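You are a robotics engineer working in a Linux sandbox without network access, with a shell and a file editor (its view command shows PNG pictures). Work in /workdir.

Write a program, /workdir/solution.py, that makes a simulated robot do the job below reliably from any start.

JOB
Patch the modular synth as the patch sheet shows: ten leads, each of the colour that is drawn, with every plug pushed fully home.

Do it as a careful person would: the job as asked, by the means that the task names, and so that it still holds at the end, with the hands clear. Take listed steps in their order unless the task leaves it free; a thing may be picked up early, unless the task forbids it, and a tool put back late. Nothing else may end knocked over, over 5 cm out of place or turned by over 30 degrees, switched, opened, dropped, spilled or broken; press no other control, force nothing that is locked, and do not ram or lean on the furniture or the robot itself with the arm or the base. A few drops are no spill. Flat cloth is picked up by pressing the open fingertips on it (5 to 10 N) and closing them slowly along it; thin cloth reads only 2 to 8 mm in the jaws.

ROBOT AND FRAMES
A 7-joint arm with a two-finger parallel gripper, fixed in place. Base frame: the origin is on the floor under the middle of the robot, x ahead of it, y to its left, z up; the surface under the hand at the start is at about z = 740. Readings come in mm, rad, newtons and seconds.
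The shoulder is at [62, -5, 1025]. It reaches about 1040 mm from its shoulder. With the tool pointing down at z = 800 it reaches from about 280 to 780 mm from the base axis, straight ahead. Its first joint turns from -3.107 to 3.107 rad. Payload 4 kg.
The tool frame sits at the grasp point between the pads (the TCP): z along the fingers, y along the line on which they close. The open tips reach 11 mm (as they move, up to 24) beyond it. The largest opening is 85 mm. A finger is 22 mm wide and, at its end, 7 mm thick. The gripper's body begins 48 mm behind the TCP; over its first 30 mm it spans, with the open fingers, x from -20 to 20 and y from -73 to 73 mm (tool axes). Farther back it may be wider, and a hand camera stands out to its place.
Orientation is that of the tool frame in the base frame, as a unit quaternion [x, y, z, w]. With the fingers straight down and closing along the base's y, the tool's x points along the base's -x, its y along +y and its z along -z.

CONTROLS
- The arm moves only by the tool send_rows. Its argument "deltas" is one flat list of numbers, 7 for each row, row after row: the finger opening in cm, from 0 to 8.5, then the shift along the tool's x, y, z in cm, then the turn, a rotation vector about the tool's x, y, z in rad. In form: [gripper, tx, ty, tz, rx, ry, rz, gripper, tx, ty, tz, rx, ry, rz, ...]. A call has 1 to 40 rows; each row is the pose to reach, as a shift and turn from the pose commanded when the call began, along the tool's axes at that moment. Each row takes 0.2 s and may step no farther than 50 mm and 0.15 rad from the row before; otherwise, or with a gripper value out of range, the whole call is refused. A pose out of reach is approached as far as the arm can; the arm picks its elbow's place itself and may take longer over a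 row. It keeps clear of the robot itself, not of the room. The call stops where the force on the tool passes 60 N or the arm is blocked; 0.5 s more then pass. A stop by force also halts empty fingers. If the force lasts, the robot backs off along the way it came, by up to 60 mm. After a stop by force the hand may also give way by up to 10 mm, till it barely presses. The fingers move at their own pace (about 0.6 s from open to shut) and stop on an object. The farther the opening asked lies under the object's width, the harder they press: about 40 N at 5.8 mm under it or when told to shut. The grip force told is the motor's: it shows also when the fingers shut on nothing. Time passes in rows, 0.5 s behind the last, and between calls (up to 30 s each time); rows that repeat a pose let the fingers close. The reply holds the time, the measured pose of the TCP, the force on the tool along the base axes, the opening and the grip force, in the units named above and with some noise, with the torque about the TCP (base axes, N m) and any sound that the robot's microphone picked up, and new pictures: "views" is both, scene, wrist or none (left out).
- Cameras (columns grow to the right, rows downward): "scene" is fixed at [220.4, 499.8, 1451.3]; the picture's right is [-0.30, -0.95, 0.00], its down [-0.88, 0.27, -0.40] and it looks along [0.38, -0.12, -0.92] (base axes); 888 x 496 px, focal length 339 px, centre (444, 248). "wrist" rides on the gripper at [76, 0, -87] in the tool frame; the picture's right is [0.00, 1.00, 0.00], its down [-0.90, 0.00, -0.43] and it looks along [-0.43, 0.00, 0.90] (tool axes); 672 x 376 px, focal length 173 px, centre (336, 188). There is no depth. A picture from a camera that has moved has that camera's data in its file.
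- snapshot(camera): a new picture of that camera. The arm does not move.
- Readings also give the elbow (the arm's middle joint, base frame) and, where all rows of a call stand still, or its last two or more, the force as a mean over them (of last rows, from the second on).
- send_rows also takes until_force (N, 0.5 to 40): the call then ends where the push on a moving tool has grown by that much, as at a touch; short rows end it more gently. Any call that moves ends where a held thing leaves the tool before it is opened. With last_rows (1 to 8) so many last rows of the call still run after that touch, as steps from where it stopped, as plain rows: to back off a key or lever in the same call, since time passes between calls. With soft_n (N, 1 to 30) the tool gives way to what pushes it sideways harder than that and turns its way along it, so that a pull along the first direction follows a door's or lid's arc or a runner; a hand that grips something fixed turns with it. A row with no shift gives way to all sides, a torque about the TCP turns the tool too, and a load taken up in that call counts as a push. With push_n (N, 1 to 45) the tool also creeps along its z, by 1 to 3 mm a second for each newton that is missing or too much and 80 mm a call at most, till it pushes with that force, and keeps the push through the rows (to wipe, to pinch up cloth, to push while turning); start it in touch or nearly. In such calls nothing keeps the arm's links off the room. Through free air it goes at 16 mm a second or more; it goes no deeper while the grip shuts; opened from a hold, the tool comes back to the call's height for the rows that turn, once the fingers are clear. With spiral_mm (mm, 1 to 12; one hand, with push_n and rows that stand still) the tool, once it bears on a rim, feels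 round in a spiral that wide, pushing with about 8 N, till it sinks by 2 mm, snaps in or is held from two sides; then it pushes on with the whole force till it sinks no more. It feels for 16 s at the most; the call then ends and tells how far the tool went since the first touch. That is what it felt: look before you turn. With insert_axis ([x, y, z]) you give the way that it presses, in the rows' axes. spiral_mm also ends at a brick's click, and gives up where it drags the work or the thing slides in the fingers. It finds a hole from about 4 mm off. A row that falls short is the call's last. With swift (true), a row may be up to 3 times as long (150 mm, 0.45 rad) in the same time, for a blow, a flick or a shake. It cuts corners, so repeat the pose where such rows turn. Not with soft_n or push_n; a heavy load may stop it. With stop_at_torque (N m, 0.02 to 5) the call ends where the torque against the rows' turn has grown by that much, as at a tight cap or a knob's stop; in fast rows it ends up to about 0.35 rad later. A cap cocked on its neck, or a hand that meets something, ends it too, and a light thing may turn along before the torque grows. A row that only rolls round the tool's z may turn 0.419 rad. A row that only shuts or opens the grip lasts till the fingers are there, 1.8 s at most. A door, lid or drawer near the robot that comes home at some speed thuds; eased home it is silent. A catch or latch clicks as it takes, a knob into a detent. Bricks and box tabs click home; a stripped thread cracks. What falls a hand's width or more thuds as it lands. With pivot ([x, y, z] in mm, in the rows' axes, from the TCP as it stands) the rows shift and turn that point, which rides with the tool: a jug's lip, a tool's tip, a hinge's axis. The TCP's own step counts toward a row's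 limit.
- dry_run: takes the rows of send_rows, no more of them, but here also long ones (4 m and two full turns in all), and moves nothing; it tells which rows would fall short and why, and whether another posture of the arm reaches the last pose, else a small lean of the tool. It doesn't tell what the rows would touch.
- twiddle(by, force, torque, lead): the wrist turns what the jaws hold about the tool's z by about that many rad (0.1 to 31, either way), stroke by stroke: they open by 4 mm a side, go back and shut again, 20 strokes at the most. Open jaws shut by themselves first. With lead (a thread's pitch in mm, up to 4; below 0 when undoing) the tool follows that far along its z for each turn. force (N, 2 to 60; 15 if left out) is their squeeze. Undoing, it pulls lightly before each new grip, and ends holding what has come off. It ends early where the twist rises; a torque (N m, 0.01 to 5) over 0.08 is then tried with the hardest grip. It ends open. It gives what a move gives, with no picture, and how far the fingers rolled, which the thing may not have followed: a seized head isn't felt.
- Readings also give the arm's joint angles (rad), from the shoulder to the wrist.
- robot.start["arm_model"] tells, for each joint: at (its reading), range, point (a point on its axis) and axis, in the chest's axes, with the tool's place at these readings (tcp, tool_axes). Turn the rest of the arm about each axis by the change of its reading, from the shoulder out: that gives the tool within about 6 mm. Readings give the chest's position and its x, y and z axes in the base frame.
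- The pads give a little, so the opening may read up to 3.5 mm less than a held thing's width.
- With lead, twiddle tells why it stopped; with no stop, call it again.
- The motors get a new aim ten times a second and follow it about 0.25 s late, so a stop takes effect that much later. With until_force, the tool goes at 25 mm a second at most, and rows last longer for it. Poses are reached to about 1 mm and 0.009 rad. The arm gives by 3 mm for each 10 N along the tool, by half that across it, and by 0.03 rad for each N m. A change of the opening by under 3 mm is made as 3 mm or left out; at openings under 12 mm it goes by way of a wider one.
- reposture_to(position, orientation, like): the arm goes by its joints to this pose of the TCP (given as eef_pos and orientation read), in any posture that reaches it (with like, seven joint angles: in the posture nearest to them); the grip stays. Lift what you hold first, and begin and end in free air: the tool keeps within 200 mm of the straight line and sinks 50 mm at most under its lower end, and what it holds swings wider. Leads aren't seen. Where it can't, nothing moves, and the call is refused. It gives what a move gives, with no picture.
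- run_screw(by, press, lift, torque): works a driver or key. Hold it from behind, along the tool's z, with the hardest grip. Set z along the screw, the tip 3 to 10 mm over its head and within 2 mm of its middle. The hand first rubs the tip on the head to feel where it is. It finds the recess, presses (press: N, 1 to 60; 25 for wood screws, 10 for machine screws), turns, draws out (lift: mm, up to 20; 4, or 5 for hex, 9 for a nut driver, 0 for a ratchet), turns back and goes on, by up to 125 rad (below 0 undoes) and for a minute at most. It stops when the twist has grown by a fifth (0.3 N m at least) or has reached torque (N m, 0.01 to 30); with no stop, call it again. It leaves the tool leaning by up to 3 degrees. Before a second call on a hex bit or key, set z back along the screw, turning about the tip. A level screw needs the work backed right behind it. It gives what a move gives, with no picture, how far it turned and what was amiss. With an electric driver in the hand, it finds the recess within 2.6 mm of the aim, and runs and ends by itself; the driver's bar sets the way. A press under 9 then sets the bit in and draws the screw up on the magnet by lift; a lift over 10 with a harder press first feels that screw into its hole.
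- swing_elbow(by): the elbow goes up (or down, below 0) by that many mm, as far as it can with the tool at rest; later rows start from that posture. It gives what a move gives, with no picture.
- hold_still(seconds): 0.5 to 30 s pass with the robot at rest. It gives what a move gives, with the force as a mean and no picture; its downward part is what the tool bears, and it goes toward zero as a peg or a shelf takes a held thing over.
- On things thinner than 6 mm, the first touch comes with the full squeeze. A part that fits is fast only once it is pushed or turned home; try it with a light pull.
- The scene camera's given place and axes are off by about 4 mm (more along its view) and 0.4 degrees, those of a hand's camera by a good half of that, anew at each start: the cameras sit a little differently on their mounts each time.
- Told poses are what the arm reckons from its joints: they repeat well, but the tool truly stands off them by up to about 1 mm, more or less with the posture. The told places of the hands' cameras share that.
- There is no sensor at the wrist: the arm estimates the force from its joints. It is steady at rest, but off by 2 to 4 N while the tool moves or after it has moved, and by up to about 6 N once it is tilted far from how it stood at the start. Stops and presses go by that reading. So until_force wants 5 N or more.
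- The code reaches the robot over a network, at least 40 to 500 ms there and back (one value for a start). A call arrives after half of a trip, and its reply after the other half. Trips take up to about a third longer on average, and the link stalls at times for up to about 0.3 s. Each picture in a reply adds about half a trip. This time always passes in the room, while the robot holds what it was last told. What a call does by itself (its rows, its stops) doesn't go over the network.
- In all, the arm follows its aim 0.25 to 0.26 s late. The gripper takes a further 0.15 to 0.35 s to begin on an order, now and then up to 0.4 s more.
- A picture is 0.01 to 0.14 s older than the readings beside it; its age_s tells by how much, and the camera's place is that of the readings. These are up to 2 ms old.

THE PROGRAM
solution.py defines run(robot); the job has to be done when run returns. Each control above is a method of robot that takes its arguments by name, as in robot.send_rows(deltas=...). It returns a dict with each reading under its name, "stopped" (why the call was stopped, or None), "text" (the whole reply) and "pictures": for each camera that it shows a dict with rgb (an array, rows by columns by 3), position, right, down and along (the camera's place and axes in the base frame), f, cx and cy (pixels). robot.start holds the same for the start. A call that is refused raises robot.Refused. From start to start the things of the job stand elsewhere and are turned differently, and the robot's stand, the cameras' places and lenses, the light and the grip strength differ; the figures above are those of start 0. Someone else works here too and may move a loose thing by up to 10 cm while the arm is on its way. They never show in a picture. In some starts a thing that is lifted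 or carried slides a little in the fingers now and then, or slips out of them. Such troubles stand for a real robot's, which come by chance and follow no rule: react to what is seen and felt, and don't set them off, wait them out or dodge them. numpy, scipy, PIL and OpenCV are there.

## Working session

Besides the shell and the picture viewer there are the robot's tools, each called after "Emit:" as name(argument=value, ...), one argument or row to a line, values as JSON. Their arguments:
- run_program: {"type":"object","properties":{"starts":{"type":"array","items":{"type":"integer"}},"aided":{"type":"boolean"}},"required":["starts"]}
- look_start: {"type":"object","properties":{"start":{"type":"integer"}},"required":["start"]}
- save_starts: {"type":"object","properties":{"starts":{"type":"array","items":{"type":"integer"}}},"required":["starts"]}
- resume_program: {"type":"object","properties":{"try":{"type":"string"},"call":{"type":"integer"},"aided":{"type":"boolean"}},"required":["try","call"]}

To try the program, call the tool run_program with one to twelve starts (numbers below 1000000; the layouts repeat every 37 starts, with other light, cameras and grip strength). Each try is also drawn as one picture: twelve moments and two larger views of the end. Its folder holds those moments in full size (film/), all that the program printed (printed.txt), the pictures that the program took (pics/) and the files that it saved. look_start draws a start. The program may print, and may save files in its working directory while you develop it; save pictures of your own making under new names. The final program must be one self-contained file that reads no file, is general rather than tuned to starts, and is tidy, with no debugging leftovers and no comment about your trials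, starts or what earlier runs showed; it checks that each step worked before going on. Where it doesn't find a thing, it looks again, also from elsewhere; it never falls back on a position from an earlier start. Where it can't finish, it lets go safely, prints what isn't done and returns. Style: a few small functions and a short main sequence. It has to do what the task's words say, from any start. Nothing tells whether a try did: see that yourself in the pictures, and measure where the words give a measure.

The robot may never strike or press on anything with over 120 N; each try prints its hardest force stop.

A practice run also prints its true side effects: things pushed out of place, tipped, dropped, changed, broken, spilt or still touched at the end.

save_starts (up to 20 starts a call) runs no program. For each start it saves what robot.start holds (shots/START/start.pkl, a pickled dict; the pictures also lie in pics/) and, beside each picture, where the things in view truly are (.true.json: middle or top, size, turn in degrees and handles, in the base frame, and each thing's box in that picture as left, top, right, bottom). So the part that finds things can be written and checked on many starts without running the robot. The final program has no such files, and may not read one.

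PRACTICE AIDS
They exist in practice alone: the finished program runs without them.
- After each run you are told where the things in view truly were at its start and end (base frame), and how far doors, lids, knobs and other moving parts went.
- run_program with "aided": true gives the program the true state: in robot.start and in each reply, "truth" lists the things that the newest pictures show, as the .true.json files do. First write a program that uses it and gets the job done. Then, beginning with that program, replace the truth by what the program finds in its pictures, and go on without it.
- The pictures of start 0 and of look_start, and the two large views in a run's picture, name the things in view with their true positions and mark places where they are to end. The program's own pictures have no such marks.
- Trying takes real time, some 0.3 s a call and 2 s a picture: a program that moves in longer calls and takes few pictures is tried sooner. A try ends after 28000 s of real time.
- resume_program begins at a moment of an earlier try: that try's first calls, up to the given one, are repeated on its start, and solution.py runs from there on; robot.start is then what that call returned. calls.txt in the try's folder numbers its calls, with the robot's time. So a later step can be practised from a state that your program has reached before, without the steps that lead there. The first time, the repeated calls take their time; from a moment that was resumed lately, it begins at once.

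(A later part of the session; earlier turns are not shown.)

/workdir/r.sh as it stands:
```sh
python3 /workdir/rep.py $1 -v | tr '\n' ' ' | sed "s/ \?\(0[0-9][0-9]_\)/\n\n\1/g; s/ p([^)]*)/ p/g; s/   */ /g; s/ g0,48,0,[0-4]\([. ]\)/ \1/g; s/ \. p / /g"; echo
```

```bash
cd /workdir; sh r.sh 034
```

```text
034_start113 3096s 3768r 36:gP7 g0,12,0,2 69:rP6 g-180,12,0,4 101:gP5 g0,-24,0,2 132:rP4 g0,-24,0,5 164:yP3 g0,12,0,0 195:bP2 g0,-24,0,4 227:yL2 g0,0,0,0 RG 257:yL2 p 302:yU0 p 344:wL3 g0,42,0,0. p 381:wU1 420:bL4 g10,48,0,5. p p 469:bU2 g0,48,2,0.. p p 512:bL5 g10,48,0,3.. p 555:yL6 .. p 592:yU3 g0,24,9,0 RG 625:yU3 g0,12,14,0 RG 655:yU3 g0,12,0,0 RG 687:yU3 g-10,48,0,0.. p 725:wL7 g0,0,0,0 RG 756:wL7 792:wU5 g0,36,5,0. p p 836:rL8 p 879:rU4 g0,36,6,1. p p 921:gL9 g0,48,0,5. p 962:gU6 p 1005:bU9 g20,36,14,1............. !1052:the plug slipped or is held up! 1085:bU9 g0,48,4,2. p 1119:rL10 g-180,20,0,1 RG 1151:rL10 p 1197:rU8 g0,36,20,0.... p 1240:gL11 g0,36,0,1. p 1277:gU7 .. p DONE

034_start115 1679s 2026r 33:gP7 g0,-12,0,16 66:rP6 g-160,12,0,3 96:gP5 g0,-12,0,11 128:rP4 g0,12,0,0 160:yP3 g0,0,0,0 190:bP2 g-160,11,0,4 !203:something is under the fingers! 228:bP2 g-170,-1,0,6 !242:something is under the fingers! 267:bP2 g0,-24,0,2 302:yL2 g0,0,0,0 RG 331:yL2 368:yU0 g-20,36,7,0 !382:the fingers closed to 0.0 mm, not on o! 407:yU0 g30,36,21,3S RG 443:yU0 g0,48,0,5. p 481:wL3 g0,0,0,0 RG 511:wL3 549:wU1 586:bL4 g0,0,0,6 RG 616:bL4 656:bU2 696:bL5 !696:no plug is seen! 719:bL5 !719:no plug is seen! 742:bL5 !742:no plug is seen! 765:bL5 !765:no plug is seen! 788:bL5 !788:no plug is seen! 811:bL5 !811:no plug is seen! 834:bL5 !834:no plug is seen! 857:bL5 !857:no plug is seen! 880:bL5 !880:no plug is seen! 903:bL5 !903:no plug is seen! 926:bL5 !926:no plug is seen! 949:bL5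 !949:no plug is seen! 972:bL5 !972:no plug is seen! 995:bL5 !995:no plug is seen! 1018:bL5 !1018:no plug is seen! 1041:bL5 !1041:no plug is seen! !1064:final too many tries at one jack!

034_start117 2614s 3232r 36:gP7 g160,24,0,14 73:rP6 g-180,12,0,0 103:gP5 g0,0,0,17 134:rP4 g0,12,0,1 166:yP3 g0,12,0,0 197:bP2 g10,12,0,1 229:yL2 g-10,48,0,1. p 273:yU0 g0,48,1,0. p 311:wL3 g0,12,0,0 RG 342:wL3 383:wU1 ... p 423:bL4 g10,42,0,1. p 460:bU2 498:bL5 g0,36,0,3 RG 533:bL5 572:yL6 g-0,36,0,1. p p 612:yU3 g0,48,1,0. p 652:wL7 g-180,9,0,0 RG 682:wL7 g10,48,0,0. p 720:wU5 g0,36,4,0... p 762:rL8 g10,42,0,2. p 800:rU4 g-0,36,6,0. p 837:gL9 g0,36,0,1. p 873:gU6 912:bU9 g10,48,4,0. p 947:rL10 p 990:rU8 p 1035:gL11 g180,26,0,0 RG 1069:gL11 g20,48,0,11. p p 1112:gU7 g0,36,1,4. p DONE

034_start120 3035s 3838r 36:gP7 g0,12,0,2 69:rP6 g180,36,0,0 101:gP5 g0,-24,0,9 132:rP4 g0,12,0,2 164:yP3 g-10,-24,0,9 195:bP2 g0,12,0,1 225:yL2 g0,0,0,0 RG 254:yL2 292:yU0 g0,42,0,0. p 329:wL3 g0,0,0,0 RG 362:wL3 398:wU1 436:bL4 g0,0,0,11 RG 465:bL4 503:bU2 p 544:bL5 582:yL6 g0,42,0,1. p 620:yU3 g-40,-12,0,2 RG 651:yU3 g0,36,1,0. p 688:wL7 g-160,24,0,0 RG 720:wL7 759:wU5 g-180,24,0,0 RG 789:wU5 825:rL8 g0,36,0,5. p 861:rU4 g10,36,7,5. p 896:gL9 g0,42,0,6. p 934:gU6 g20,24,8,0 RG <957:WRIGGLE> <960:WRIGGLE> <964:WRIGGLE> <967:WRIGGLE> <981:RELOCATE> <981:SHIFTED[ -4.91 4.79 0.7 -22.35 -10.7 0.7 ]> 981:gU6 g0,42,3,3. p 1024:bU9 g10,36,12,2. p 1060:rL10 g0,36,0,15 !1074:something is under the fingers! 1097:rL10 g0,36,0,14 !1111:something is under the fingers! 1134:rL10 g0,36,0,17 !1145:something is under the fingers! 1169:rL10 g0,12,0,0 RG 1202:rL10 1245:rU8 ... p 1284:gL11 g0,36,0,0. p 1323:gU7 g0,24,0,0 RG 1355:gU7 DONE

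034_start121 2958s 3818r 37:gP7 g170,23,0,14 75:rP6 g0,0,0,4 108:gP5 g0,-12,0,3 139:rP4 g0,0,0,5 170:yP3 g0,12,0,1 202:bP2 g0,12,0,3 234:yL2 g0,0,0,1 RG 263:yL2 299:yU0 p 339:wL3 g-0,-12,0,0 RG 368:wL3 406:wU1 442:bL4 g0,-12,0,1 !454:something is under the fingers! 477:bL4 g0,48,0,22 !497:something is under the fingers! 522:bL4 g20,48,0,4. p 561:bU2 g0,42,0,0. p 598:bL5 g160,-26,0,3 RG 631:bL5 669:yL6 711:yU3 g10,36,17,0. p p 753:wL7 g0,0,0,0 RG 786:wL7 828:wU5 866:rL8 903:rU4 p 947:gL9 g0,48,0,6. p 986:gU6 1023:bU9 g10,36,2,1. p p 1062:rL10 p 1107:rU8 g0,36,8,0. p 1144:gL11 g-0,48,0,3. p 1183:gU7 g0,36,36,0 <1203:thud> !1203:the hand was held up on its way! 1227:gU7 g160,24,0,19 RG 1259:gU7 g0,36,9,0 RG 1294:gU7 g0,36,6,0 RG 1326:gU7 g0,0,1,0 RG 1357:gU7 g0,36,3,1 !1372:no way to the jack! 1401:gU7 g0,36,2,1. p DONE

034_start123 2472s 3203r 35:gP7 g0,-24,0,6 68:rP6 g-10,0,0,0 98:gP5 g0,-24,0,2 129:rP4 g0,0,0,1 161:yP3 g0,0,0,0 192:bP2 g0,0,0,2 223:yL2 g0,0,0,0 RG 254:yL2 g20,36,0,2. p 288:yU0 g-10,42,2,0. p 326:wL3 g0,-12,0,0 RG 356:wL3 392:wU1 429:bL4 g10,48,0,2. p 464:bU2 504:bL5 g10,48,0,7. p 540:yL6 578:yU3 g0,48,0,6 !596:the fingers closed to 14.8 mm, not on ! 621:yU3 g-10,48,0,3 !637:the fingers closed to 14.4 mm, not on ! 663:yU3 g-10,48,0,1. p 699:wL7 g-180,12,0,0 RG 729:wL7 768:wU5 g0,42,3,0. p 805:rL8 841:rU4 882:gL9 g-10,12,0,8 RG 911:gL9 g-10,48,0,4. p 962:gU6 g0,36,7,0. p 1001:bU9 g0,36,0,0. p 1038:rL10 1079:rU8 g0,0,0,0 RG 1111:rU8 g0,36,9,0. p 1148:gL11 g10,48,0,4. p 1184:gU7 DONE

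034_start125 3313s 4183r 35:gP7 g160,24,0,13 71:rP6 g150,-1,0,4 106:gP5 g0,0,0,1 137:rP4 g0,0,0,1 170:yP3 g0,12,0,4 201:bP2 g0,0,0,8 234:yL2 g0,0,0,1 RG 263:yL2 g-10,48,0,0. p 298:yU0 g-20,36,6,0 !311:the fingers closed to 0.0 mm, not on o! 336:yU0 g30,48,18,1S !349:the fingers closed to 0.0 mm, not on o! 374:yU0 g-10,36,38,15............. p 435:wL3 g-180,12,0,0 RG 465:wL3 ... p p 512:wU1 g0,36,0,0. p p 556:bL4 g0,0,0,0 RG 586:bL4 623:bU2 663:bL5 g0,48,0,18. p 701:yL6 737:yU3 776:wL7 g0,48,0,12 RG 809:wL7 g10,12,0,5 !823:something is under the fingers! 849:wL7 g180,15,0,5 RG 885:wL7 927:wU5 g10,36,23,0. p 966:rL8 g0,48,0,5. p 1002:rU4 1042:gL9 g0,-12,0,4 !1057:something is under the fingers! 1082:gL9 g180,9,0,30 !1095:something is under the fingers! 1118:gL9 g-180,14,0,1 RG 1149:gL9 g0,48,0,17... p 1193:gU6 !1201:the plug is not where it was! 1226:gU6 g-10,36,0,1. p 1263:bU9 g0,36,0,0. p 1301:rL10 g0,12,0,0 RG 1333:rL10 p 1378:rU8 g20,-24,6,0 RG 1410:rU8 g10,36,17,1. p 1445:gL11 g-20,48,0,5. p p 1486:gU7 g0,-24,0,0 RG 1517:gU7 g0,36,12,2 RG 1550:gU7 g20,36,40,2 !1562:the fingers closed to 0.0 mm, not on o! 1587:gU7 g0,12,0,0 RG 1616:gU7 g0,42,0,0. p DONE

034_start129 2569s 3292r 35:gP7 g0,-12,0,1 68:rP6 g-10,12,0,1 103:gP5 g0,0,0,16 135:rP4 g0,0,0,6 167:yP3 g0,0,0,0 199:bP2 g0,-12,0,1 231:yL2 g0,0,0,0 RG 263:yL2 g10,42,0,0. p 299:yU0 .. p 340:wL3 g0,-12,0,0 RG 370:wL3 404:wU1 g-10,48,0,0. p 440:bL4 g0,-24,0,4 RG 469:bL4 508:bU2 549:bL5 g10,48,0,3. p 588:yL6 g10,48,0,0. p 624:yU3 .. p 667:wL7 g-180,11,0,0 RG 698:wL7 736:wU5 g-10,36,8,0. p 770:rL8 g10,48,0,10. p 806:rU4 845:gL9 g10,48,0,2. p 883:gU6 921:bU9 g0,36,0,0.. p 958:rL10 g0,48,0,5. p 997:rU8 g0,36,13,0 RG 1030:rU8 g0,36,11,0. p 1067:gL11 1103:gU7 DONE

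034_start131 3713s 4313r 34:gP7 g-180,10,0,0 71:rP6 g-180,12,0,0 101:gP5 g0,-12,0,16 132:rP4 g-170,12,0,3 169:yP3 g0,-12,0,11 199:bP2 g0,12,0,0 231:yL2 g-10,36,0,1. p 267:yU0 g0,48,1,0. p p 309:wL3 g0,0,0,0 RG 338:wL3 381:wU1 ... p 422:bL4 g0,0,0,11 RG 452:bL4 492:bU2 g0,48,2,0. p p 533:bL5 g10,48,0,1. p p 575:yL6 g20,36,0,11.. p 612:yU3 650:wL7 g0,-24,0,0 RG 681:wL7 717:wU5 g0,36,4,0 RG 752:wU5 788:rL8 827:rU4 g0,42,29,17 RG 861:rU4 g20,36,4,2 !878:the fingers closed to 0.0 mm, not on o! 903:rU4 g0,36,38,4 !918:no way to the jack! 950:rU4 g0,36,10,0. p 988:gL9 g-10,12,0,3 RG 1017:gL9 1055:gU6 g0,42,0,2. p 1092:bU9 g10,42,7,1. p 1128:rL10 g-180,24,0,5 RG 1161:rL10 1201:rU8 g-10,48,2,1. p 1243:gL11 g0,48,0,6. p 1278:gU7 g0,48,30,0 !1294:something is under the fingers! 1320:gU7 g180,0,1,0 RG 1352:gU7 g0,0,0,0 RG 1385:gU7 g0,0,0,0 RG 1416:gU7 g0,0,0,0 RG 1447:gU7 g0,36,100,0... p p p DONE

034_start134 2467s 3492r 34:gP7 g0,-12,0,18 67:rP6 g-170,23,0,0 97:gP5 g0,-24,0,17 128:rP4 g0,12,0,2 160:yP3 g0,0,0,0 191:bP2 g170,12,0,5 226:yL2 g0,0,0,0 RG 255:yL2 g0,42,0,0. p 293:yU0 g0,48,1,0. p p 336:wL3 g0,0,0,0 RG 366:wL3 g10,48,0,0. p 401:wU1 441:bL4 g0,-12,0,5 RG 472:bL4 514:bU2 g0,48,1,0. p 555:bL5 g-0,48,0,1. p 592:yL6 g10,36,0,1. p 628:yU3 668:wL7 g-180,12,0,0 RG 702:wL7 741:wU5 g0,36,2,0. p p 784:rL8 g0,36,0,11. p 819:rU4 858:gL9 g-10,12,0,4 RG 888:gL9 g10,48,0,8. p 926:gU6 965:bU9 g10,36,6,0. p 1002:rL10 g-20,48,0,8. p 1042:rU8 g10,48,26,0 RG 1076:rU8 g10,36,2,0. p 1112:gL11 g10,36,0,0. p p 1154:gU7 g0,48,2,0. p DONE

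034_start135 2478s 3096r 35:gP7 g10,-24,0,12 69:rP6 g-0,12,0,1 102:gP5 g0,0,0,17 133:rP4 g0,0,0,10 165:yP3 g0,0,0,0 193:bP2 g-180,12,0,2 229:yL2 g0,-12,0,0 RG 259:yL2 291:yU0 g0,48,1,0. p 328:wL3 g0,-12,0,0 RG 359:wL3 397:wU1 433:bL4 g0,0,0,3 RG 462:bL4 g-0,48,0,1. p 498:bU2 g0,48,1,0. p 538:bL5 576:yL6 g10,48,0,0. p 612:yU3 p 656:wL7 g-180,12,0,0 RG 687:wL7 728:wU5 g0,42,6,5. p 764:rL8 800:rU4 839:gL9 g0,48,0,10. p 882:gU6 921:bU9 g0,42,0,0. p 959:rL10 g-10,48,0,17. p 996:rU8 1033:gL11 1072:gU7 DONE

034_start155 2914s 3752r 34:gP7 g160,23,0,13 71:rP6 g-180,12,0,1 102:gP5 g0,0,0,14 134:rP4 g0,-24,0,2 166:yP3 g0,0,0,0 <183:thud> !183:the hand was held up on its way! 206:bP3 g0,12,0,0 236:yL2 g0,0,0,0 RG 265:yL2 303:yU0 339:wL3 g0,0,0,0 RG 369:wL3 410:wU1 448:bL4 g0,0,0,7 RG 478:bL4 516:bU2 555:bL5 g10,48,0,0. p 593:yL6 g-10,48,0,0. p 631:yU3 g20,24,0,0 RG 663:yU3 700:wL7 g0,12,0,0 RG 734:wL7 g0,42,0,0. p 772:wU5 g0,42,1,0. p 810:rL8 g10,48,0,9. p 847:rU4 885:gL9 927:gU6 g-0,36,12,0............ !970:the plug slipped or is held up! 994:gU6 !1003:the cord is not where it was! 1028:gU6 g0,0,27,0 RG 1061:gU6 g0,42,5,4. p 1099:bU9 g0,36,0,0. p 1136:rL10 1174:rU8 g-10,48,0,0. p 1217:gL11 g-10,48,0,2. p 1252:gU7 g180,5,0,0 RG 1283:gU7 DONE 
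```

```bash
cd /workdir; cat fn.sh; wc -l src/*; wc -l runs/034_start115/dbg.txt; cat runs/034_start115/printed.txt | head -80
```

```text
f () 
{ 
    awk -v a=$2 -v b=$3 '{n=substr($1,2)+0; if(n>=a&&n<=b)print}' runs/$1/dbg.txt | cut -c1-${4:-230}
}
   63 src/10_head.py
  116 src/20_geo.py
  187 src/30_arm.py
   96 src/40_synth.py
  116 src/50_plugs.py
   74 src/55_cords.py
   52 src/57_sheet.py
  310 src/60_plan.py
  276 src/70_moves.py
  208 src/80_job.py
 1498 total
269 runs/034_start115/dbg.txt
Not done (too many tries at one jack); jacks (row, column) still empty: [(0, 5), (0, 6), (1, 3), (0, 7), (1, 5), (0, 8), (1, 4), (0, 9), (1, 6), (1, 9), (0, 10), (1, 8), (0, 11), (1, 7)]
```

```bash
cd /workdir; . ./fn.sh; f 034_start115 600 770 200; ls runs/034_start115 | head -80
```

```text
[601 1069s 1348r] lowered False [0.75 1.28 0.77] [-0.99 -1.84  1.3 ]
[603 1071s 1350r] swing 60 [ 0.21  0.81 -0.33  1.45  0.28  0.93  0.7 ]
[616 1088s 1367r] fit [ 0.32  0.3   0.   -0.  ] 91 0.16
[616 1088s 1368r] STEP blue (0, 4) [ 1.08  0.52 -0.23  1.5   0.21  1.02 -0.59]
[616 1088s 1368r] loose blue [ -68.66 -161.57    6.51    0.38    0.57] [ -63.91 -200.52    6.46    0.35    0.57]
[624 1107s 1383r] swing 176 [ 0.46  0.94  0.79  2.28 -1.95  1.4   3.04]
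[626 1109s 1385r] close [ -68.66 -161.57    6.51    0.38   -0.02    0.57] 3 [ -68.82 -161.27    5.33    0.38    0.01    0.72] [ -69.04 -161.15    5.59    0.38    0.04    0.72]
[627 1109s 1387r] grasp [ 0. 48.] 0 1 
[627 1109s 1387r] swing 160 [ 0.36  0.93  0.74  2.09 -1.73  1.37  2.72]
[630 1115s 1390r] lowered False [-0.31  0.26 -0.51] [-0.7  -1.84  2.6 ]
[633 1122s 1398r] held [-0.41  0.26  0.  ] 0.78 10.9
[636 1138s 1424r] swing 139 [ 1.35  0.6   0.95  1.89 -0.62  0.94  0.67]
[640 1150s 1445r] poke [ 0.  -0.4] [ 0.7  -0.63  5.83] 5.5 False 10.9
[641 1154s 1453r] HEARD snap
[641 1154s 1453r] push [ 0.35 -0.85 15.56] 18.5 snap 10.9
[656 1179s 1477r] fit [ 0.16 -0.04  0.    0.  ] 85 0.25
[656 1179s 1478r] STEP blue (1, 2) [ 0.15  0.94  0.52  0.72 -0.53  1.47  0.96]
[656 1179s 1478r] end [-196.71  -76.73    9.33]
[656 1179s 1478r] loose blue [-197.39  -74.4     7.19   -2.11    0.5 ]
[658 1189s 1492r] swing 148 [ 0.92  0.72  0.96  1.67 -0.65  1.1  -0.39]
[660 1193s 1494r] swing 137 [ 1.37  0.81  0.79  1.76 -0.13  0.98 -1.94]
[667 1203s 1503r] close [-197.39  -74.4     7.19   -2.11    0.13    0.5 ] 3 [-197.29  -75.19    6.79   -2.11    0.04    0.71] [-197.34  -75.12    6.69   -2.11    0.05    0.71]
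[668 1203s 1504r] grasp [ 0. 48.] 0 0 
[670 1208s 1507r] lowered False [-0.17  0.25  0.13] [-0.07 -1.49 -0.3 ]
[673 1214s 1518r] held [ 0.22 -1.16  0.02] 0.87 10.9
[679 1235s 1569r] poke [ 0.  -0.4] [-1.55 -0.65  6.71] 1.8 False 10.9
[680 1239s 1579r] HEARD snap
[680 1239s 1579r] push [-1.03 -1.96 14.27] 0.4 snap 10.9
[683 1248s 1587r] swing 61 [ 0.65  0.51 -0.44  1.42  0.32  1.02 -0.36]
[696 1264s 1602r] fit [0.37 0.29 0.   0.  ] 80 0.24
[696 1264s 1603r] STEP blue (0, 5) [-0.03  0.92 -0.07  0.71 -0.05  1.41  0.78]
[696 1264s 1603r] loose blue
[696 1264s 1603r] TROUBLE no plug is seen
[719 1288s 1627r] fit [ 0.35  0.14  0.   -0.  ] 158 0.16
[719 1288s 1629r] STEP blue (0, 5) [ 1.11  0.51 -0.18  1.5   0.18  1.01 -0.57]
[719 1288s 1629r] loose blue
[719 1288s 1629r] TROUBLE no plug is seen
[742 1314s 1656r] fit [ 0.31  0.16  0.   -0.  ] 165 0.19
[742 1314s 1657r] STEP blue (0, 5) [-0.03  0.92 -0.07  0.71 -0.04  1.41  0.77]
[742 1314s 1658r] loose blue
[742 1314s 1658r] TROUBLE no plug is seen
[765 1341s 1686r] fit [ 0.32  0.21  0.   -0.  ] 161 0.17
[765 1341s 1687r] STEP blue (0, 5) [ 1.13  0.51 -0.16  1.5   0.17  1.01 -0.56]
[765 1341s 1688r] loose blue
[765 1341s 1688r] TROUBLE no plug is seen
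calls.txt
cords_1018.pkl
cords_1041.pkl
cords_1064.pkl
cords_128.pkl
cords_160.pkl
cords_190.pkl
cords_228.pkl
cords_267.pkl
cords_302.pkl
cords_33.pkl
cords_331.pkl
cords_368.pkl
cords_407.pkl
cords_443.pkl
cords_481.pkl
cords_511.pkl
cords_549.pkl
cords_586.pkl
cords_616.pkl
cords_656.pkl
cords_66.pkl
cords_696.pkl
cords_719.pkl
cords_742.pkl
cords_765.pkl
cords_788.pkl
cords_811.pkl
cords_834.pkl
cords_857.pkl
cords_880.pkl
cords_903.pkl
cords_926.pkl
cords_949.pkl
cords_96.pkl
cords_972.pkl
cords_995.pkl
dbg.txt
film
film.png
pics
printed.txt
rec.pkl
solution.py
state_1018.pkl
state_1041.pkl
state_128.pkl
state_160.pkl
state_190.pkl
state_228.pkl
state_267.pkl
state_302.pkl
state_33.pkl
state_331.pkl
state_368.pkl
state_407.pkl
state_443.pkl
state_481.pkl
state_511.pkl
state_549.pkl
state_586.pkl
state_616.pkl
state_656.pkl
state_66.pkl
state_696.pkl
state_719.pkl
state_742.pkl
state_765.pkl
state_788.pkl
state_811.pkl
state_834.pkl
state_857.pkl
state_880.pkl
state_903.pkl
state_926.pkl
state_949.pkl
state_96.pkl
state_972.pkl
state_995.pkl
```

```bash
cd /workdir; cat src/80_job.py src/50_plugs.py
```

```text
# ---------------------------------------------------------------- the job

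def lies_aside(plug):
    """Whether a plug's lead is in the lanes or beside the synth on the right, where it is in no other's way."""
    return plug[1] < (-190 if plug[0] > 80 * np.cos(plug[3]) else -345)


class Job:
    """What is known of the patch and its leads: the jacks filled, and the latest views of the table."""

    def __init__(self, arm, patch):
        self.arm, self.patch, self.lanes, self.dice = arm, patch, list(LANES), np.random.default_rng(0)
        self.colours = {jack: colour for colour, lower, upper in patch for jack in ((LOWER, lower), (UPPER, upper))}
        self.mates = {jack: mate for _, lower, upper in patch for jack, mate in itertools.permutations([(LOWER, lower), (UPPER, upper)])}
        self.filled, self.seats, self.views, self.cords, self.buried, self.tether = set(), {}, [], {}, {}, None

    def look_round(self, places):
        arm = self.arm
        for roll, tilt in WRIGGLES:
            with contextlib.suppress(Trouble):
                straighten(arm)
                route = sorted(places, key=lambda place: place[1], reverse=bool(arm.pose[1] > -90))
                self.views = look_from(arm, [pose_deg(x, y, HIGH, 0, 8) for x, y in route])
                if self.views:
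                    arm.wary = False
                    return
            log("WRIGGLE")  #DEV
            wriggle(arm, roll, tilt)
        raise Trouble("the hand does not come free to survey the table")

    def follow_synth(self):
        """Moves the work frame along if the synth has been shifted."""
        arm, empty = self.arm, sorted(set(JACKS) - self.filled)
        frames = fit_synth(self.views, empty, arm.work, arm.mount, 0.01)
        rough = None if frames else spot_synth(self.views)
        if rough is not None:
            log("RELOCATE")  #DEV
            rough = rough @ align_jacks([view.settle(rough, arm.mount) for view in self.views], empty)
            frames = fit_synth(self.views, empty, rough, arm.mount, 0.01)
        ends = np.outer((-1, 1), 165 * ACROSS)
        if frames and np.abs(apply(frames[0], ends) - apply(arm.work, ends)).max() > 1.5:
            log("SHIFTED", (apply(frames[0], ends) - apply(arm.work, ends)).ravel())  #DEV
            arm.work = frames[0]
        self.views = [view.settle(arm.work, arm.mount) for view in self.views]

    def survey(self, spare=()):
        """Looks along the whole table, checks that the plugs are still in their jacks and maps the cords in the air."""
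        arm = self.arm
        self.look_round([*LOOKOUTS, *spare])
        self.follow_synth()
        doubts = sorted(((emptiness(self.views, jack, self.colours[jack]), jack) for jack in self.filled), reverse=True)
        if doubts and (doubts[0][0] > 0.3 or arm.heard("pop")): log("EMPTY", [(round(d, 2), j) for d, j in doubts[:3]])  #DEV
        self.filled -= {jack for k, (doubt, jack) in enumerate(doubts) if doubt > (0 if k < arm.heard("pop") else 0.85)}
        arm.sounds.clear()
        lengths = {jack: LEAD_LENGTH // (1 + (self.mates[jack] in self.filled)) for jack in self.filled}
        self.cords = {jack: trace_cord(self.views, self.colours[jack], jack_at(jack, (24, 30)), lengths[jack]) for jack in lengths}
        self.mind(self.filled)
        keep(self)  #DEV

    def mind(self, jacks):
        """Has the arm keep clear of the plugs in these jacks and of their cords."""
        self.arm.cords = obstacles([point for jack in jacks for point in self.cords[jack]])
        self.arm.plugs = obstacles([jack_at(jack, out) for jack in jacks for out in (8, 22)])

    def loose(self, colour):
        """The best candidates for the plugs of a colour that are in no jack."""
        plugs = [plug for plug in find_plugs(self.views, colour) if plug[1] < 380 and -300 < plug[0] < 170]
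        log("loose", colour, *[p[[0, 1, 2, 3, 5]].round(2) for p in plugs])  #DEV
        count = sum(self.colours[jack] == colour for jack in self.colours if jack not in self.filled)
        return [plug for plug in plugs[:count] if plug[5] > 0.55 * plugs[0][5]]

    def other_end(self, mate):
        """Where the lead from a filled jack can be taken: its loose plug, or else the last part of its cord.

        A cord that comes back to its jack may have been traced either way round.
        """
        def failures(cord):
            return sum(np.linalg.norm(cord[-20:] - place, axis=1).min() < 15 for place in self.arm.shunned)

        own, colour = self.cords[mate], self.colours[mate]
        self.arm.cords = obstacles([point for cord in self.cords.values() for point in (cord[:-22] if cord is own else cord)])
        ways = [own, own[::-1]] if np.linalg.norm(own[-1] - own[0]) < 45 else [own]
        log("end", own[-1])  #DEV
        return plug_of(self.views, colour, own, self.loose(colour)) + stretches(min(ways, key=failures))

    def handles(self, colour, plugs, tries):
        """Where a loose lead can be taken: at the plugs and, after some tries or past a crossing, by the cord of the leftmost two."""
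        hard = [plug for plug in sorted(plugs, key=lambda plug: plug[1])[-2:] if tries > 1 or crossed(self.views, plug) > 0.4]
        return plugs + [place for plug in hard for place in stretches(cord_of(self.views, colour, plug, 150)[::-1])]

    def uppermost(self, colour, tries):
        """The loose plugs of a colour, at first without those of a lead that was parked under others."""
        plugs = self.loose(colour)
        for place in self.buried.get(colour, []) if len(plugs) > 2 and tries < 4 else []:
            gaps = [np.linalg.norm(plug[:3] - place[:3]) for plug in plugs]
            plugs = [plug for plug, gap in zip(plugs, gaps) if gap > min(*gaps, 30)]
        return plugs

    def park(self, colour, plugs, tries):
        """Carries a lead to a free lane on the right."""
        arm = self.arm
        self.buried[colour] = [plug for plug in self.loose(colour) if lies_aside(plug)]
        pick(arm, colour, self.handles(colour, plugs, tries), self.views)
        self.lanes.remove(ferry(arm, self.lanes))

    def plug_in(self, jack, tries):
        """Puts a plug into the jack, or lays it down so that it can be taken as the jack needs it."""
        arm, colour, mate = self.arm, self.colours[jack], self.mates[jack]
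        if mate in self.filled:
            plugs, self.tether = self.other_end(mate), np.r_[jack_at(mate, 30), TAUT_SPAN]
            plug = pick(arm, colour, plugs, self.views, URGES[tries] + 12, self.tether)
            self.tether[3] -= 70 * (not plug[5])
        else:
            plugs, self.tether = self.handles(colour, self.uppermost(colour, tries), tries), None
            plug = pick(arm, colour, plugs, self.views, URGES[tries])
            if plug[1] < LANES[-1]:
                peel(arm)
        if not (fit_for_jack(arm) and check_hold(arm, colour) and fit_for_jack(arm)):
            log("regrasp", arm.held[0], arm.width)  #DEV
            twins = [unit((other - plug)[:2]) for other in plugs if other[5] and 10 < np.linalg.norm((other - plug)[:2]) < 80]
            return put_down(arm, plan_laying(arm, self.views, self.tether, twins))
        turn, path = plan_carry(arm, arm.held, jack, self.tether)
        arm.go(*path, step=30)
        grip = turn, tip_of(arm.held)
        push_home(arm, grip, jack, feel_for_jack(arm, grip, jack))
        self.filled.add(jack)
        self.seats[jack] = arm.pose
        draw_off(arm)

    def unplug(self, jack):
        """Takes a lead whose other end cannot be got at out again, and lays it in the open."""
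        self.tether = None
        self.mind(self.filled - {jack})
        pull_out(self.arm, jack, self.seats[jack])
        ferry(self.arm, LANES[::-1])

    def let_go(self):
        """Gets the hand empty after a step that went wrong."""
        arm = self.arm
        with contextlib.suppress(Trouble):
            if arm.held and arm.pose[2] > 50 and synth_gap(apply(arm.hand, (0, 0, 20))) < 40:
                arm.go(shifted(arm.pose, 30 * NORMAL))
            if arm.held and arm.width > (8 if arm.wary else 1.2):
                put_down(arm, plan_laying(arm, self.views, self.tether))
        arm.grip(OPEN)
        arm.held = None

    def attempt(self, step, *arguments):
        """Tries a step and looks at what has come of it, after a setback also from fresh places. False for a setback."""
        log("STEP", *((self.colours[arguments[0]], arguments[0]) if step != self.park else (arguments[0], (2, len(self.lanes)))), self.arm.q); checkpoint(self)  #DEV
        try:
            step(*arguments)
        except Trouble:
            log("TROUBLE", __import__("sys").exc_info()[1])  #DEV
            self.let_go()
            self.survey(SPARE_LOOKOUTS + self.dice.uniform(-45, 45, np.shape(SPARE_LOOKOUTS)))
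            return False
        self.survey()
        return True

    def clear_the_way(self):
        """Parks the leads that are in the way of the first three: the last needed first, so that it lies lowest."""
        for k in range(LEADS - 1, 2, -1):
            colour, free = self.patch[k][0], len(self.lanes)
            staying = 2 * sum(other == colour for other, _, _ in self.patch[:k])
            for tries in range(4):
                plugs = sorted((plug for plug in self.loose(colour) if not lies_aside(plug)), key=lambda plug: plug[1])[staying:]
                if plugs:
                    self.attempt(self.park, colour, plugs, tries)
                if not plugs or len(self.lanes) < free:
                    break

    def missing(self):
        """The jacks still to fill, lead by lead from the left; an upper jack waits for the lead in the jack below it."""
        turns = {jack: (max(jack[1], self.mates[jack][1] if jack[0] == UPPER else 0), jack[0], jack[1]) for jack in self.colours}
        return sorted(set(turns) - self.filled, key=turns.get)

    def fill_jacks(self):
        tries, setbacks = dict.fromkeys(self.colours, 0), 0
        while self.missing():
            jack = self.missing()[0]
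            if tries[jack] == len(URGES):
                raise Trouble("too many tries at one jack")
            setbacks = 0 if self.attempt(self.plug_in, jack, tries[jack]) else setbacks + 1
            tries[jack] += 1
            if setbacks in (4, 8, 12) and self.mates[jack] in self.filled:
                self.attempt(self.unplug, self.mates[jack])


def run(robot):
    arm, job = Arm(robot), None
    try:
        if _RES: job = Job(arm, PATCH); resumed(job); return job.fill_jacks()  #DEV
        locate_synth(arm)
        job = Job(arm, read_patch(arm))
        if job.patch != PATCH: log("TROUBLE", "WRONG PATCH", job.patch)  #DEV
        job.survey()
        job.clear_the_way()
        job.fill_jacks()
        log("DONE")  #DEV
    except (Trouble, robot.Refused) as trouble:
        log("TROUBLE", "final", trouble)  #DEV
        if job:
            job.let_go()
        print(f"Not done ({trouble}); jacks (row, column) still empty: {job.missing() if job else 'all'}")
PATCH = [("yellow", 2, 0), ("white", 3, 1), ("blue", 4, 2), ("blue", 5, 9), ("yellow", 6, 3), ("white", 7, 5), ("red", 8, 4), ("green", 9, 6), ("red", 10, 8), ("green", 11, 7)]  #DEV


# ---------------------------------------------------------------- finding plugs

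def paint(view, colour):
    """How much each pixel looks like the colour of a lead, from 0 to about 1."""
    if colour not in view.paints:
        rgb = cv2.GaussianBlur(view.rgb.astype(np.float32), (0, 0), 0.6) / view.grey.astype(np.float32)
        level = rgb.mean(2)
        chroma = (rgb - level[..., None]) / (level[..., None] + 0.15)
        strength = np.linalg.norm(chroma, axis=2)
        if colour == "white":
            ground = cv2.medianBlur(np.clip(level * 90, 1, 255).astype(np.uint8), 35) / np.float32(90)
            amount = np.clip((level / np.maximum(ground, 0.6) - 1.02) / 0.22, 0, 1) * np.clip(2.5 - strength / 0.08, 0, 1)
        else:
            hue = np.array(LEAD_TINTS[colour], np.float32) - np.mean(LEAD_TINTS[colour])
            hue = hue / (np.mean(LEAD_TINTS[colour]) + 0.15)
            along = chroma @ unit(hue)
            aside = np.sqrt(np.maximum(strength ** 2 - along ** 2, 0))
            glare = 1 + np.clip((np.median(view.rgb, 2) - 235) / 20, 0, 1)
            amount = np.clip((along - 4 * np.maximum(aside - 0.04 - 0.16 * along, 0)) * glare / np.linalg.norm(hue), 0, 1.1)
        view.paints[colour] = amount.astype(np.float32)
    return view.paints[colour]


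def outline():
    """Points just in and just outside a plug's outline, as factors of five vectors, and their weights."""
    edges = [(u, r, 0, 0, 1) for u, r in PROFILE] + [(HALF_BODY, r, np.sqrt(30 - r * r), 1, 0) for r in (2.8, 3.4, 4.0)]
    points = np.array([(1, u, side * (r + out * gap * across), bulge, out * gap * ahead, -out)
                       for u, r, bulge, ahead, across in edges
                       for side in (-1, 1) for gap in (0.8, 1.9, 3.0) for out in (-1, 1) if r - gap * across > 0], np.float32)
    return points[:, :5].T.copy(), 2 * points[:, 5] / len(points)


def likeness(view, colour, middles, axes, shape=outline()):
    """How well plugs with these middles and axes fit the view: about 0.7 at best."""
    middles, axes = (middles - view.place[:3, 3]) @ view.place[:3, :3], axes @ view.place[:3, :3]
    sight = unit(middles)
    facing = (axes * sight).sum(1, keepdims=True)
    ahead = unit(axes - facing * sight)
    vectors = np.stack([middles, axes, np.cross(ahead, sight), np.abs(facing) * ahead, ahead]).T.astype(np.float32)
    x, y, z = vectors @ shape[0]
    scale = np.float32(view.f) / np.maximum(z, 1)
    seen = cv2.remap(paint(view, colour), x * scale + np.float32(view.centre[0]), y * scale + np.float32(view.centre[1]), cv2.INTER_LINEAR)
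    return seen @ shape[1]


def heading(yaw, pitch=0.0):
    return np.stack([np.cos(yaw) * np.cos(pitch), np.sin(yaw) * np.cos(pitch), -np.sin(pitch) + 0 * yaw], -1)


def resting_height(pitch):
    dip = np.sin(pitch)
    return np.maximum(PLUG_RADIUS * np.cos(pitch) + HALF_BODY * np.abs(dip), 1.7 + TIP * dip)


def climb(score, crowd, spread, rounds=14):
    """The best of a crowd of guesses after some rounds of ever smaller changes, and its score."""
    rng = np.random.default_rng(0)
    for k in range(rounds):
        best = crowd[np.argsort(-score(crowd))[:max(4, 24 - 3 * k)]]
        children = best[rng.integers(len(best), size=200)] + rng.normal(size=(200, len(spread))) * spread * 0.8 ** k
        crowd = np.vstack([best, best.mean(0), children])
    scores = score(crowd)
    return crowd[scores.argmax()], scores.max()


def fit_plug(views, colour, seed, eye):
    """The plug near the sight line from eye to seed: (x, y, z, yaw, pitch, how well it fits)."""
    def score(plugs):
        lift = plugs[:, 2] - resting_height(plugs[:, 4])
        fits = np.sort([likeness(view, colour, plugs[:, :3], heading(*plugs[:, 3:].T)) for view in views], 0)
        fit = np.average(fits, 0, [0.25 if len(views) > 2 else 1] + [1] * (len(views) - 1))
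        return fit - 0.002 * np.sqrt(np.abs(lift) + 1) - 0.02 * np.maximum(-1 - lift, 0) - 0.04 * plugs[:, 4] ** 2

    rng, n = np.random.default_rng(1), 900
    rise = 45 * rng.random(n) ** 4 * (len(views) > 1)
    places = seed + np.outer(rise, (eye - seed) / (eye - seed)[2]) + rng.normal(size=(n, 3)) * (2.5, 2.5, 0)
    crowd = np.column_stack([places, rng.uniform(-np.pi, np.pi, n), rng.normal(size=n) * rise / 60])
    found = climb(score, crowd, np.array([2, 2, 1.5, 0.15, 0.12]), 8)[0]
    flipped = np.r_[found[:3] - 4 * heading(*found[3:]), found[3] + np.pi, -found[4]]
    return max((np.hstack(climb(score, plug[None], np.array([2, 2, 1.5, 0.1, 0.12]))) for plug in (found, flipped)), key=lambda plug: plug[5])


def on_synth(points, margin=0.0):
    return (np.abs(points[..., 1]) < 192 + margin) & (points[..., 0] > -21 - margin)


def blobs(view, colour):
    """Places just over the table at which the view shows something shaped like a plug."""
    grid = np.moveaxis(np.mgrid[-330:200:2, -660:440:2, 6:7][..., 0], 0, -1).astype(float)
    image = view.sample(paint(view, colour), grid)
    blob = cv2.GaussianBlur(image, (0, 0), 2) - cv2.GaussianBlur(image, (0, 0), 8)
    peaks = (blob == cv2.dilate(blob, np.ones((7, 7)))) & (blob > 0.17) & ~on_synth(grid)
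    nudges = np.mgrid[-2:3:2, -2:3:2, 0:1, 0:2 * np.pi:np.pi / 12].reshape(4, -1).T
    return [place for place in grid[peaks] if view.shows(place)
            and likeness(view, colour, place + nudges[:, :3], heading(nudges[:, 3])).max() > 0.33]


def find_plugs(views, colour, near=None, within=np.inf):
    """The loose plugs of one colour that the views agree on, best fit first."""
    found = []
    for view in views:
        for seed in blobs(view, colour):
            known = any(np.linalg.norm(view.pixels(plug[:3]) - view.pixels(seed)) < 6 for plug in found)
            if known or near is not None and np.linalg.norm(seed - near[:3]) > within:
                continue
            witnesses = sorted((other for other in views if other.shows(seed)), key=lambda other: np.linalg.norm(other.place[:3, 3] - seed))
            plug = fit_plug(witnesses[:4], colour, seed, view.place[:3, 3])
            if plug[5] > 0.3 and not on_synth(plug[:3]):
                found.append(plug)
    plugs = []
    for plug in sorted(found, key=lambda plug: -plug[5]):
        if all(np.linalg.norm(plug[:3] - other[:3]) > 10 for other in plugs):
            plugs.append(plug)
    return plugs
```

```bash
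cd /workdir; cat top.py; python3 top.py 2 034_start115/586 034_start115/616 034_start115/656 034_start115/696; . ./fn.sh; f 034_start115 180 330 200
```

```text
from cordlib import *
# top.py run/state ... : rectified top view from the survey before a step
def top(run,state,s=1.0,z=4,x0=-260,x1=170,y0=-680,y1=380):
    L=load(run); cs=[i for i in range(state+1) if L[i][2].get('pictures')][-6:]
    import glob
    st=min(glob.glob(f'runs/{run}/state_*.pkl'),key=lambda f:abs(int(f.split('_')[-1][:-4])-state))
    vs=views_of(run,cs,st)
    X,Y=np.meshgrid(np.arange(x1,x0,-1/s),np.arange(y1,y0,-1/s),indexing='ij'); P=np.dstack([X,Y,X*0+z])
    best=np.full(X.shape,1e9); out=np.zeros((*X.shape,3),np.uint8)
    for v in vs:
        px=v.pixels(P); ok=v.past_fingers(px,6)&(px>0).all(-1)&(px<(671,375)).all(-1)
        d=np.where(ok,np.linalg.norm(P-v.place[:3,3],axis=-1),1e9); im=v.sample(v.rgb,P); m=d<best; out[m]=im[m]; best=np.minimum(best,d)
    out=out[...,::-1].copy(); cv2.putText(out,f'{run[4:]} {state}',(5,18),0,.6,(255,0,255),2)
    for y in range(-600,400,100): cv2.putText(out,str(y),(int((y1-y)*s)-12,out.shape[0]-4),0,.35,(255,255,255))
    return out
if __name__=='__main__':
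    ims=[top(a.split('/')[0],int(a.split('/')[1]),0.75) for a in sys.argv[2:]]
    mont(ims,int(sys.argv[1]),'v/a.png',1.0)
[190 305s 410r] fit [0.26 0.23 0.   0.  ] 105 0.18
[190 305s 410r] loose blue [-129.19 -152.65    6.94   -0.05    0.53] [-131.39 -186.62    6.61   -0.06    0.51] [-121.31  164.47    6.97    0.61    0.43] [-119.09  146.02    8.54    0.17    0.42]
[190 305s 410r] STEP blue (2, 2) [ 1.16  0.51 -0.11  1.5   0.13  1.02 -0.53]
[190 305s 410r] loose blue [-129.19 -152.65    6.94   -0.05    0.53] [-131.39 -186.62    6.61   -0.06    0.51] [-121.31  164.47    6.97    0.61    0.43] [-119.09  146.02    8.54    0.17    0.42]
[197 318s 424r] close [-121.31  164.47    6.97    0.61   -0.06    0.43] 3 [-122.47  163.85    6.74    0.61   -0.05    0.57] [-120.54  145.79    7.3     0.18   -0.23    0.54] [-122.51  163.8     6.62  
[198 318s 426r] grasp [-160.     11.34] 0 4 
[201 327s 431r] lowered True [-0.01 -0.07  6.73] [-0.78 -1.49  1.7 ]
[203 329s 433r] TROUBLE something is under the fingers
[204 330s 434r] swing 94 [ 1.48  0.81  0.59  1.51 -0.3   1.1  -2.25]
[228 357s 459r] fit [0.35 0.3  0.   0.  ] 210 0.17
[228 357s 460r] loose blue [-130.96 -186.63    7.2    -0.06    0.49] [-129.47 -152.78    6.92   -0.07    0.49] [-121.23  164.75    7.18    0.63    0.44] [-119.53  146.14    8.01    0.15    0.43]
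[228 357s 460r] STEP blue (2, 2) [-0.08  0.94 -0.25  0.69  0.11  1.42  0.71]
[228 357s 461r] loose blue [-130.96 -186.63    7.2    -0.06    0.49] [-129.47 -152.78    6.92   -0.07    0.49] [-121.23  164.75    7.18    0.63    0.44] [-119.53  146.14    8.01    0.15    0.43]
[236 375s 478r] close [-121.23  164.75    7.18    0.63    0.05    0.44] 3 [-122.3   164.06    6.78    0.62   -0.05    0.58] [-120.11  146.14    7.19    0.16   -0.18    0.55] [-122.31  164.04    6.81  
[237 375s 482r] grasp [-170.     -0.79] 0 6 
[240 383s 487r] lowered True [ 0.24 -0.66 10.19] [-0.35 -2.76  1.8 ]
[242 386s 488r] TROUBLE something is under the fingers
[243 386s 489r] swing 70 [ 1.35  0.65  0.46  1.75 -0.37  0.82 -2.28]
[267 414s 517r] fit [0.31 0.28 0.   0.  ] 218 0.16
[267 414s 518r] loose blue [-131.13 -186.68    6.26   -0.07    0.5 ] [-129.48 -152.74    6.9    -0.06    0.47] [-121.68  164.66    7.21    0.59    0.42] [-119.85  146.32    7.66    0.17    0.41]
[267 414s 518r] STEP blue (2, 2) [-0.06  0.93 -0.18  0.71  0.04  1.41  0.73]
[267 414s 518r] loose blue [-131.13 -186.68    6.26   -0.07    0.5 ] [-129.48 -152.74    6.9    -0.06    0.47] [-121.68  164.66    7.21    0.59    0.42] [-119.85  146.32    7.66    0.17    0.41]
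[277 441s 549r] stretch [-217.33   91.62    4.28    0.43   -0.04    0.  ] [-217.98   91.19    5.44    0.44   -0.06] 0.81
[278 441s 550r] grasp [  0. -24.] 0 2 
[280 445s 553r] lowered False [-0.05  0.57  0.05] [-0.07 -1.91  0.  ]
[283 448s 558r] lane -360
[288 461s 584r] lowered False [-1.21 -0.35  0.49] [-1.13 -2.12  0.4 ]
[302 478s 603r] fit [0.36 0.2  0.   0.17] 106 0.22
[302 478s 603r] STEP yellow (0, 2) [ 1.07  0.53 -0.26  1.49  0.23  1.03 -0.61]
[302 478s 603r] loose yellow [  80.97 -403.34    6.24   -0.22    0.64] [-208.57 -411.2     5.96   -2.82    0.61] [-109.05   29.07    5.99   -0.04    0.47] [-108.1    63.01    6.12   -0.05    0.47]
[309 491s 616r] close [-108.1    63.01    6.12   -0.05   -0.03    0.47] 3 [-109.27   62.77    6.4    -0.04   -0.05    0.62] [-109.34   62.86    6.02   -0.04   -0.04    0.62]
[310 491s 617r] grasp [0. 0.] 0 0 
[312 495s 619r] lowered False [-0.14  0.32  0.17] [-0.63 -1.91 -0.2 ]
[314 498s 623r] regrasp [ 0.14  0.   19.15] 10.9
[317 507s 640r] lowered False [ 0.65  0.6  -0.06] [-1.13 -2.69  0.8 ]
```

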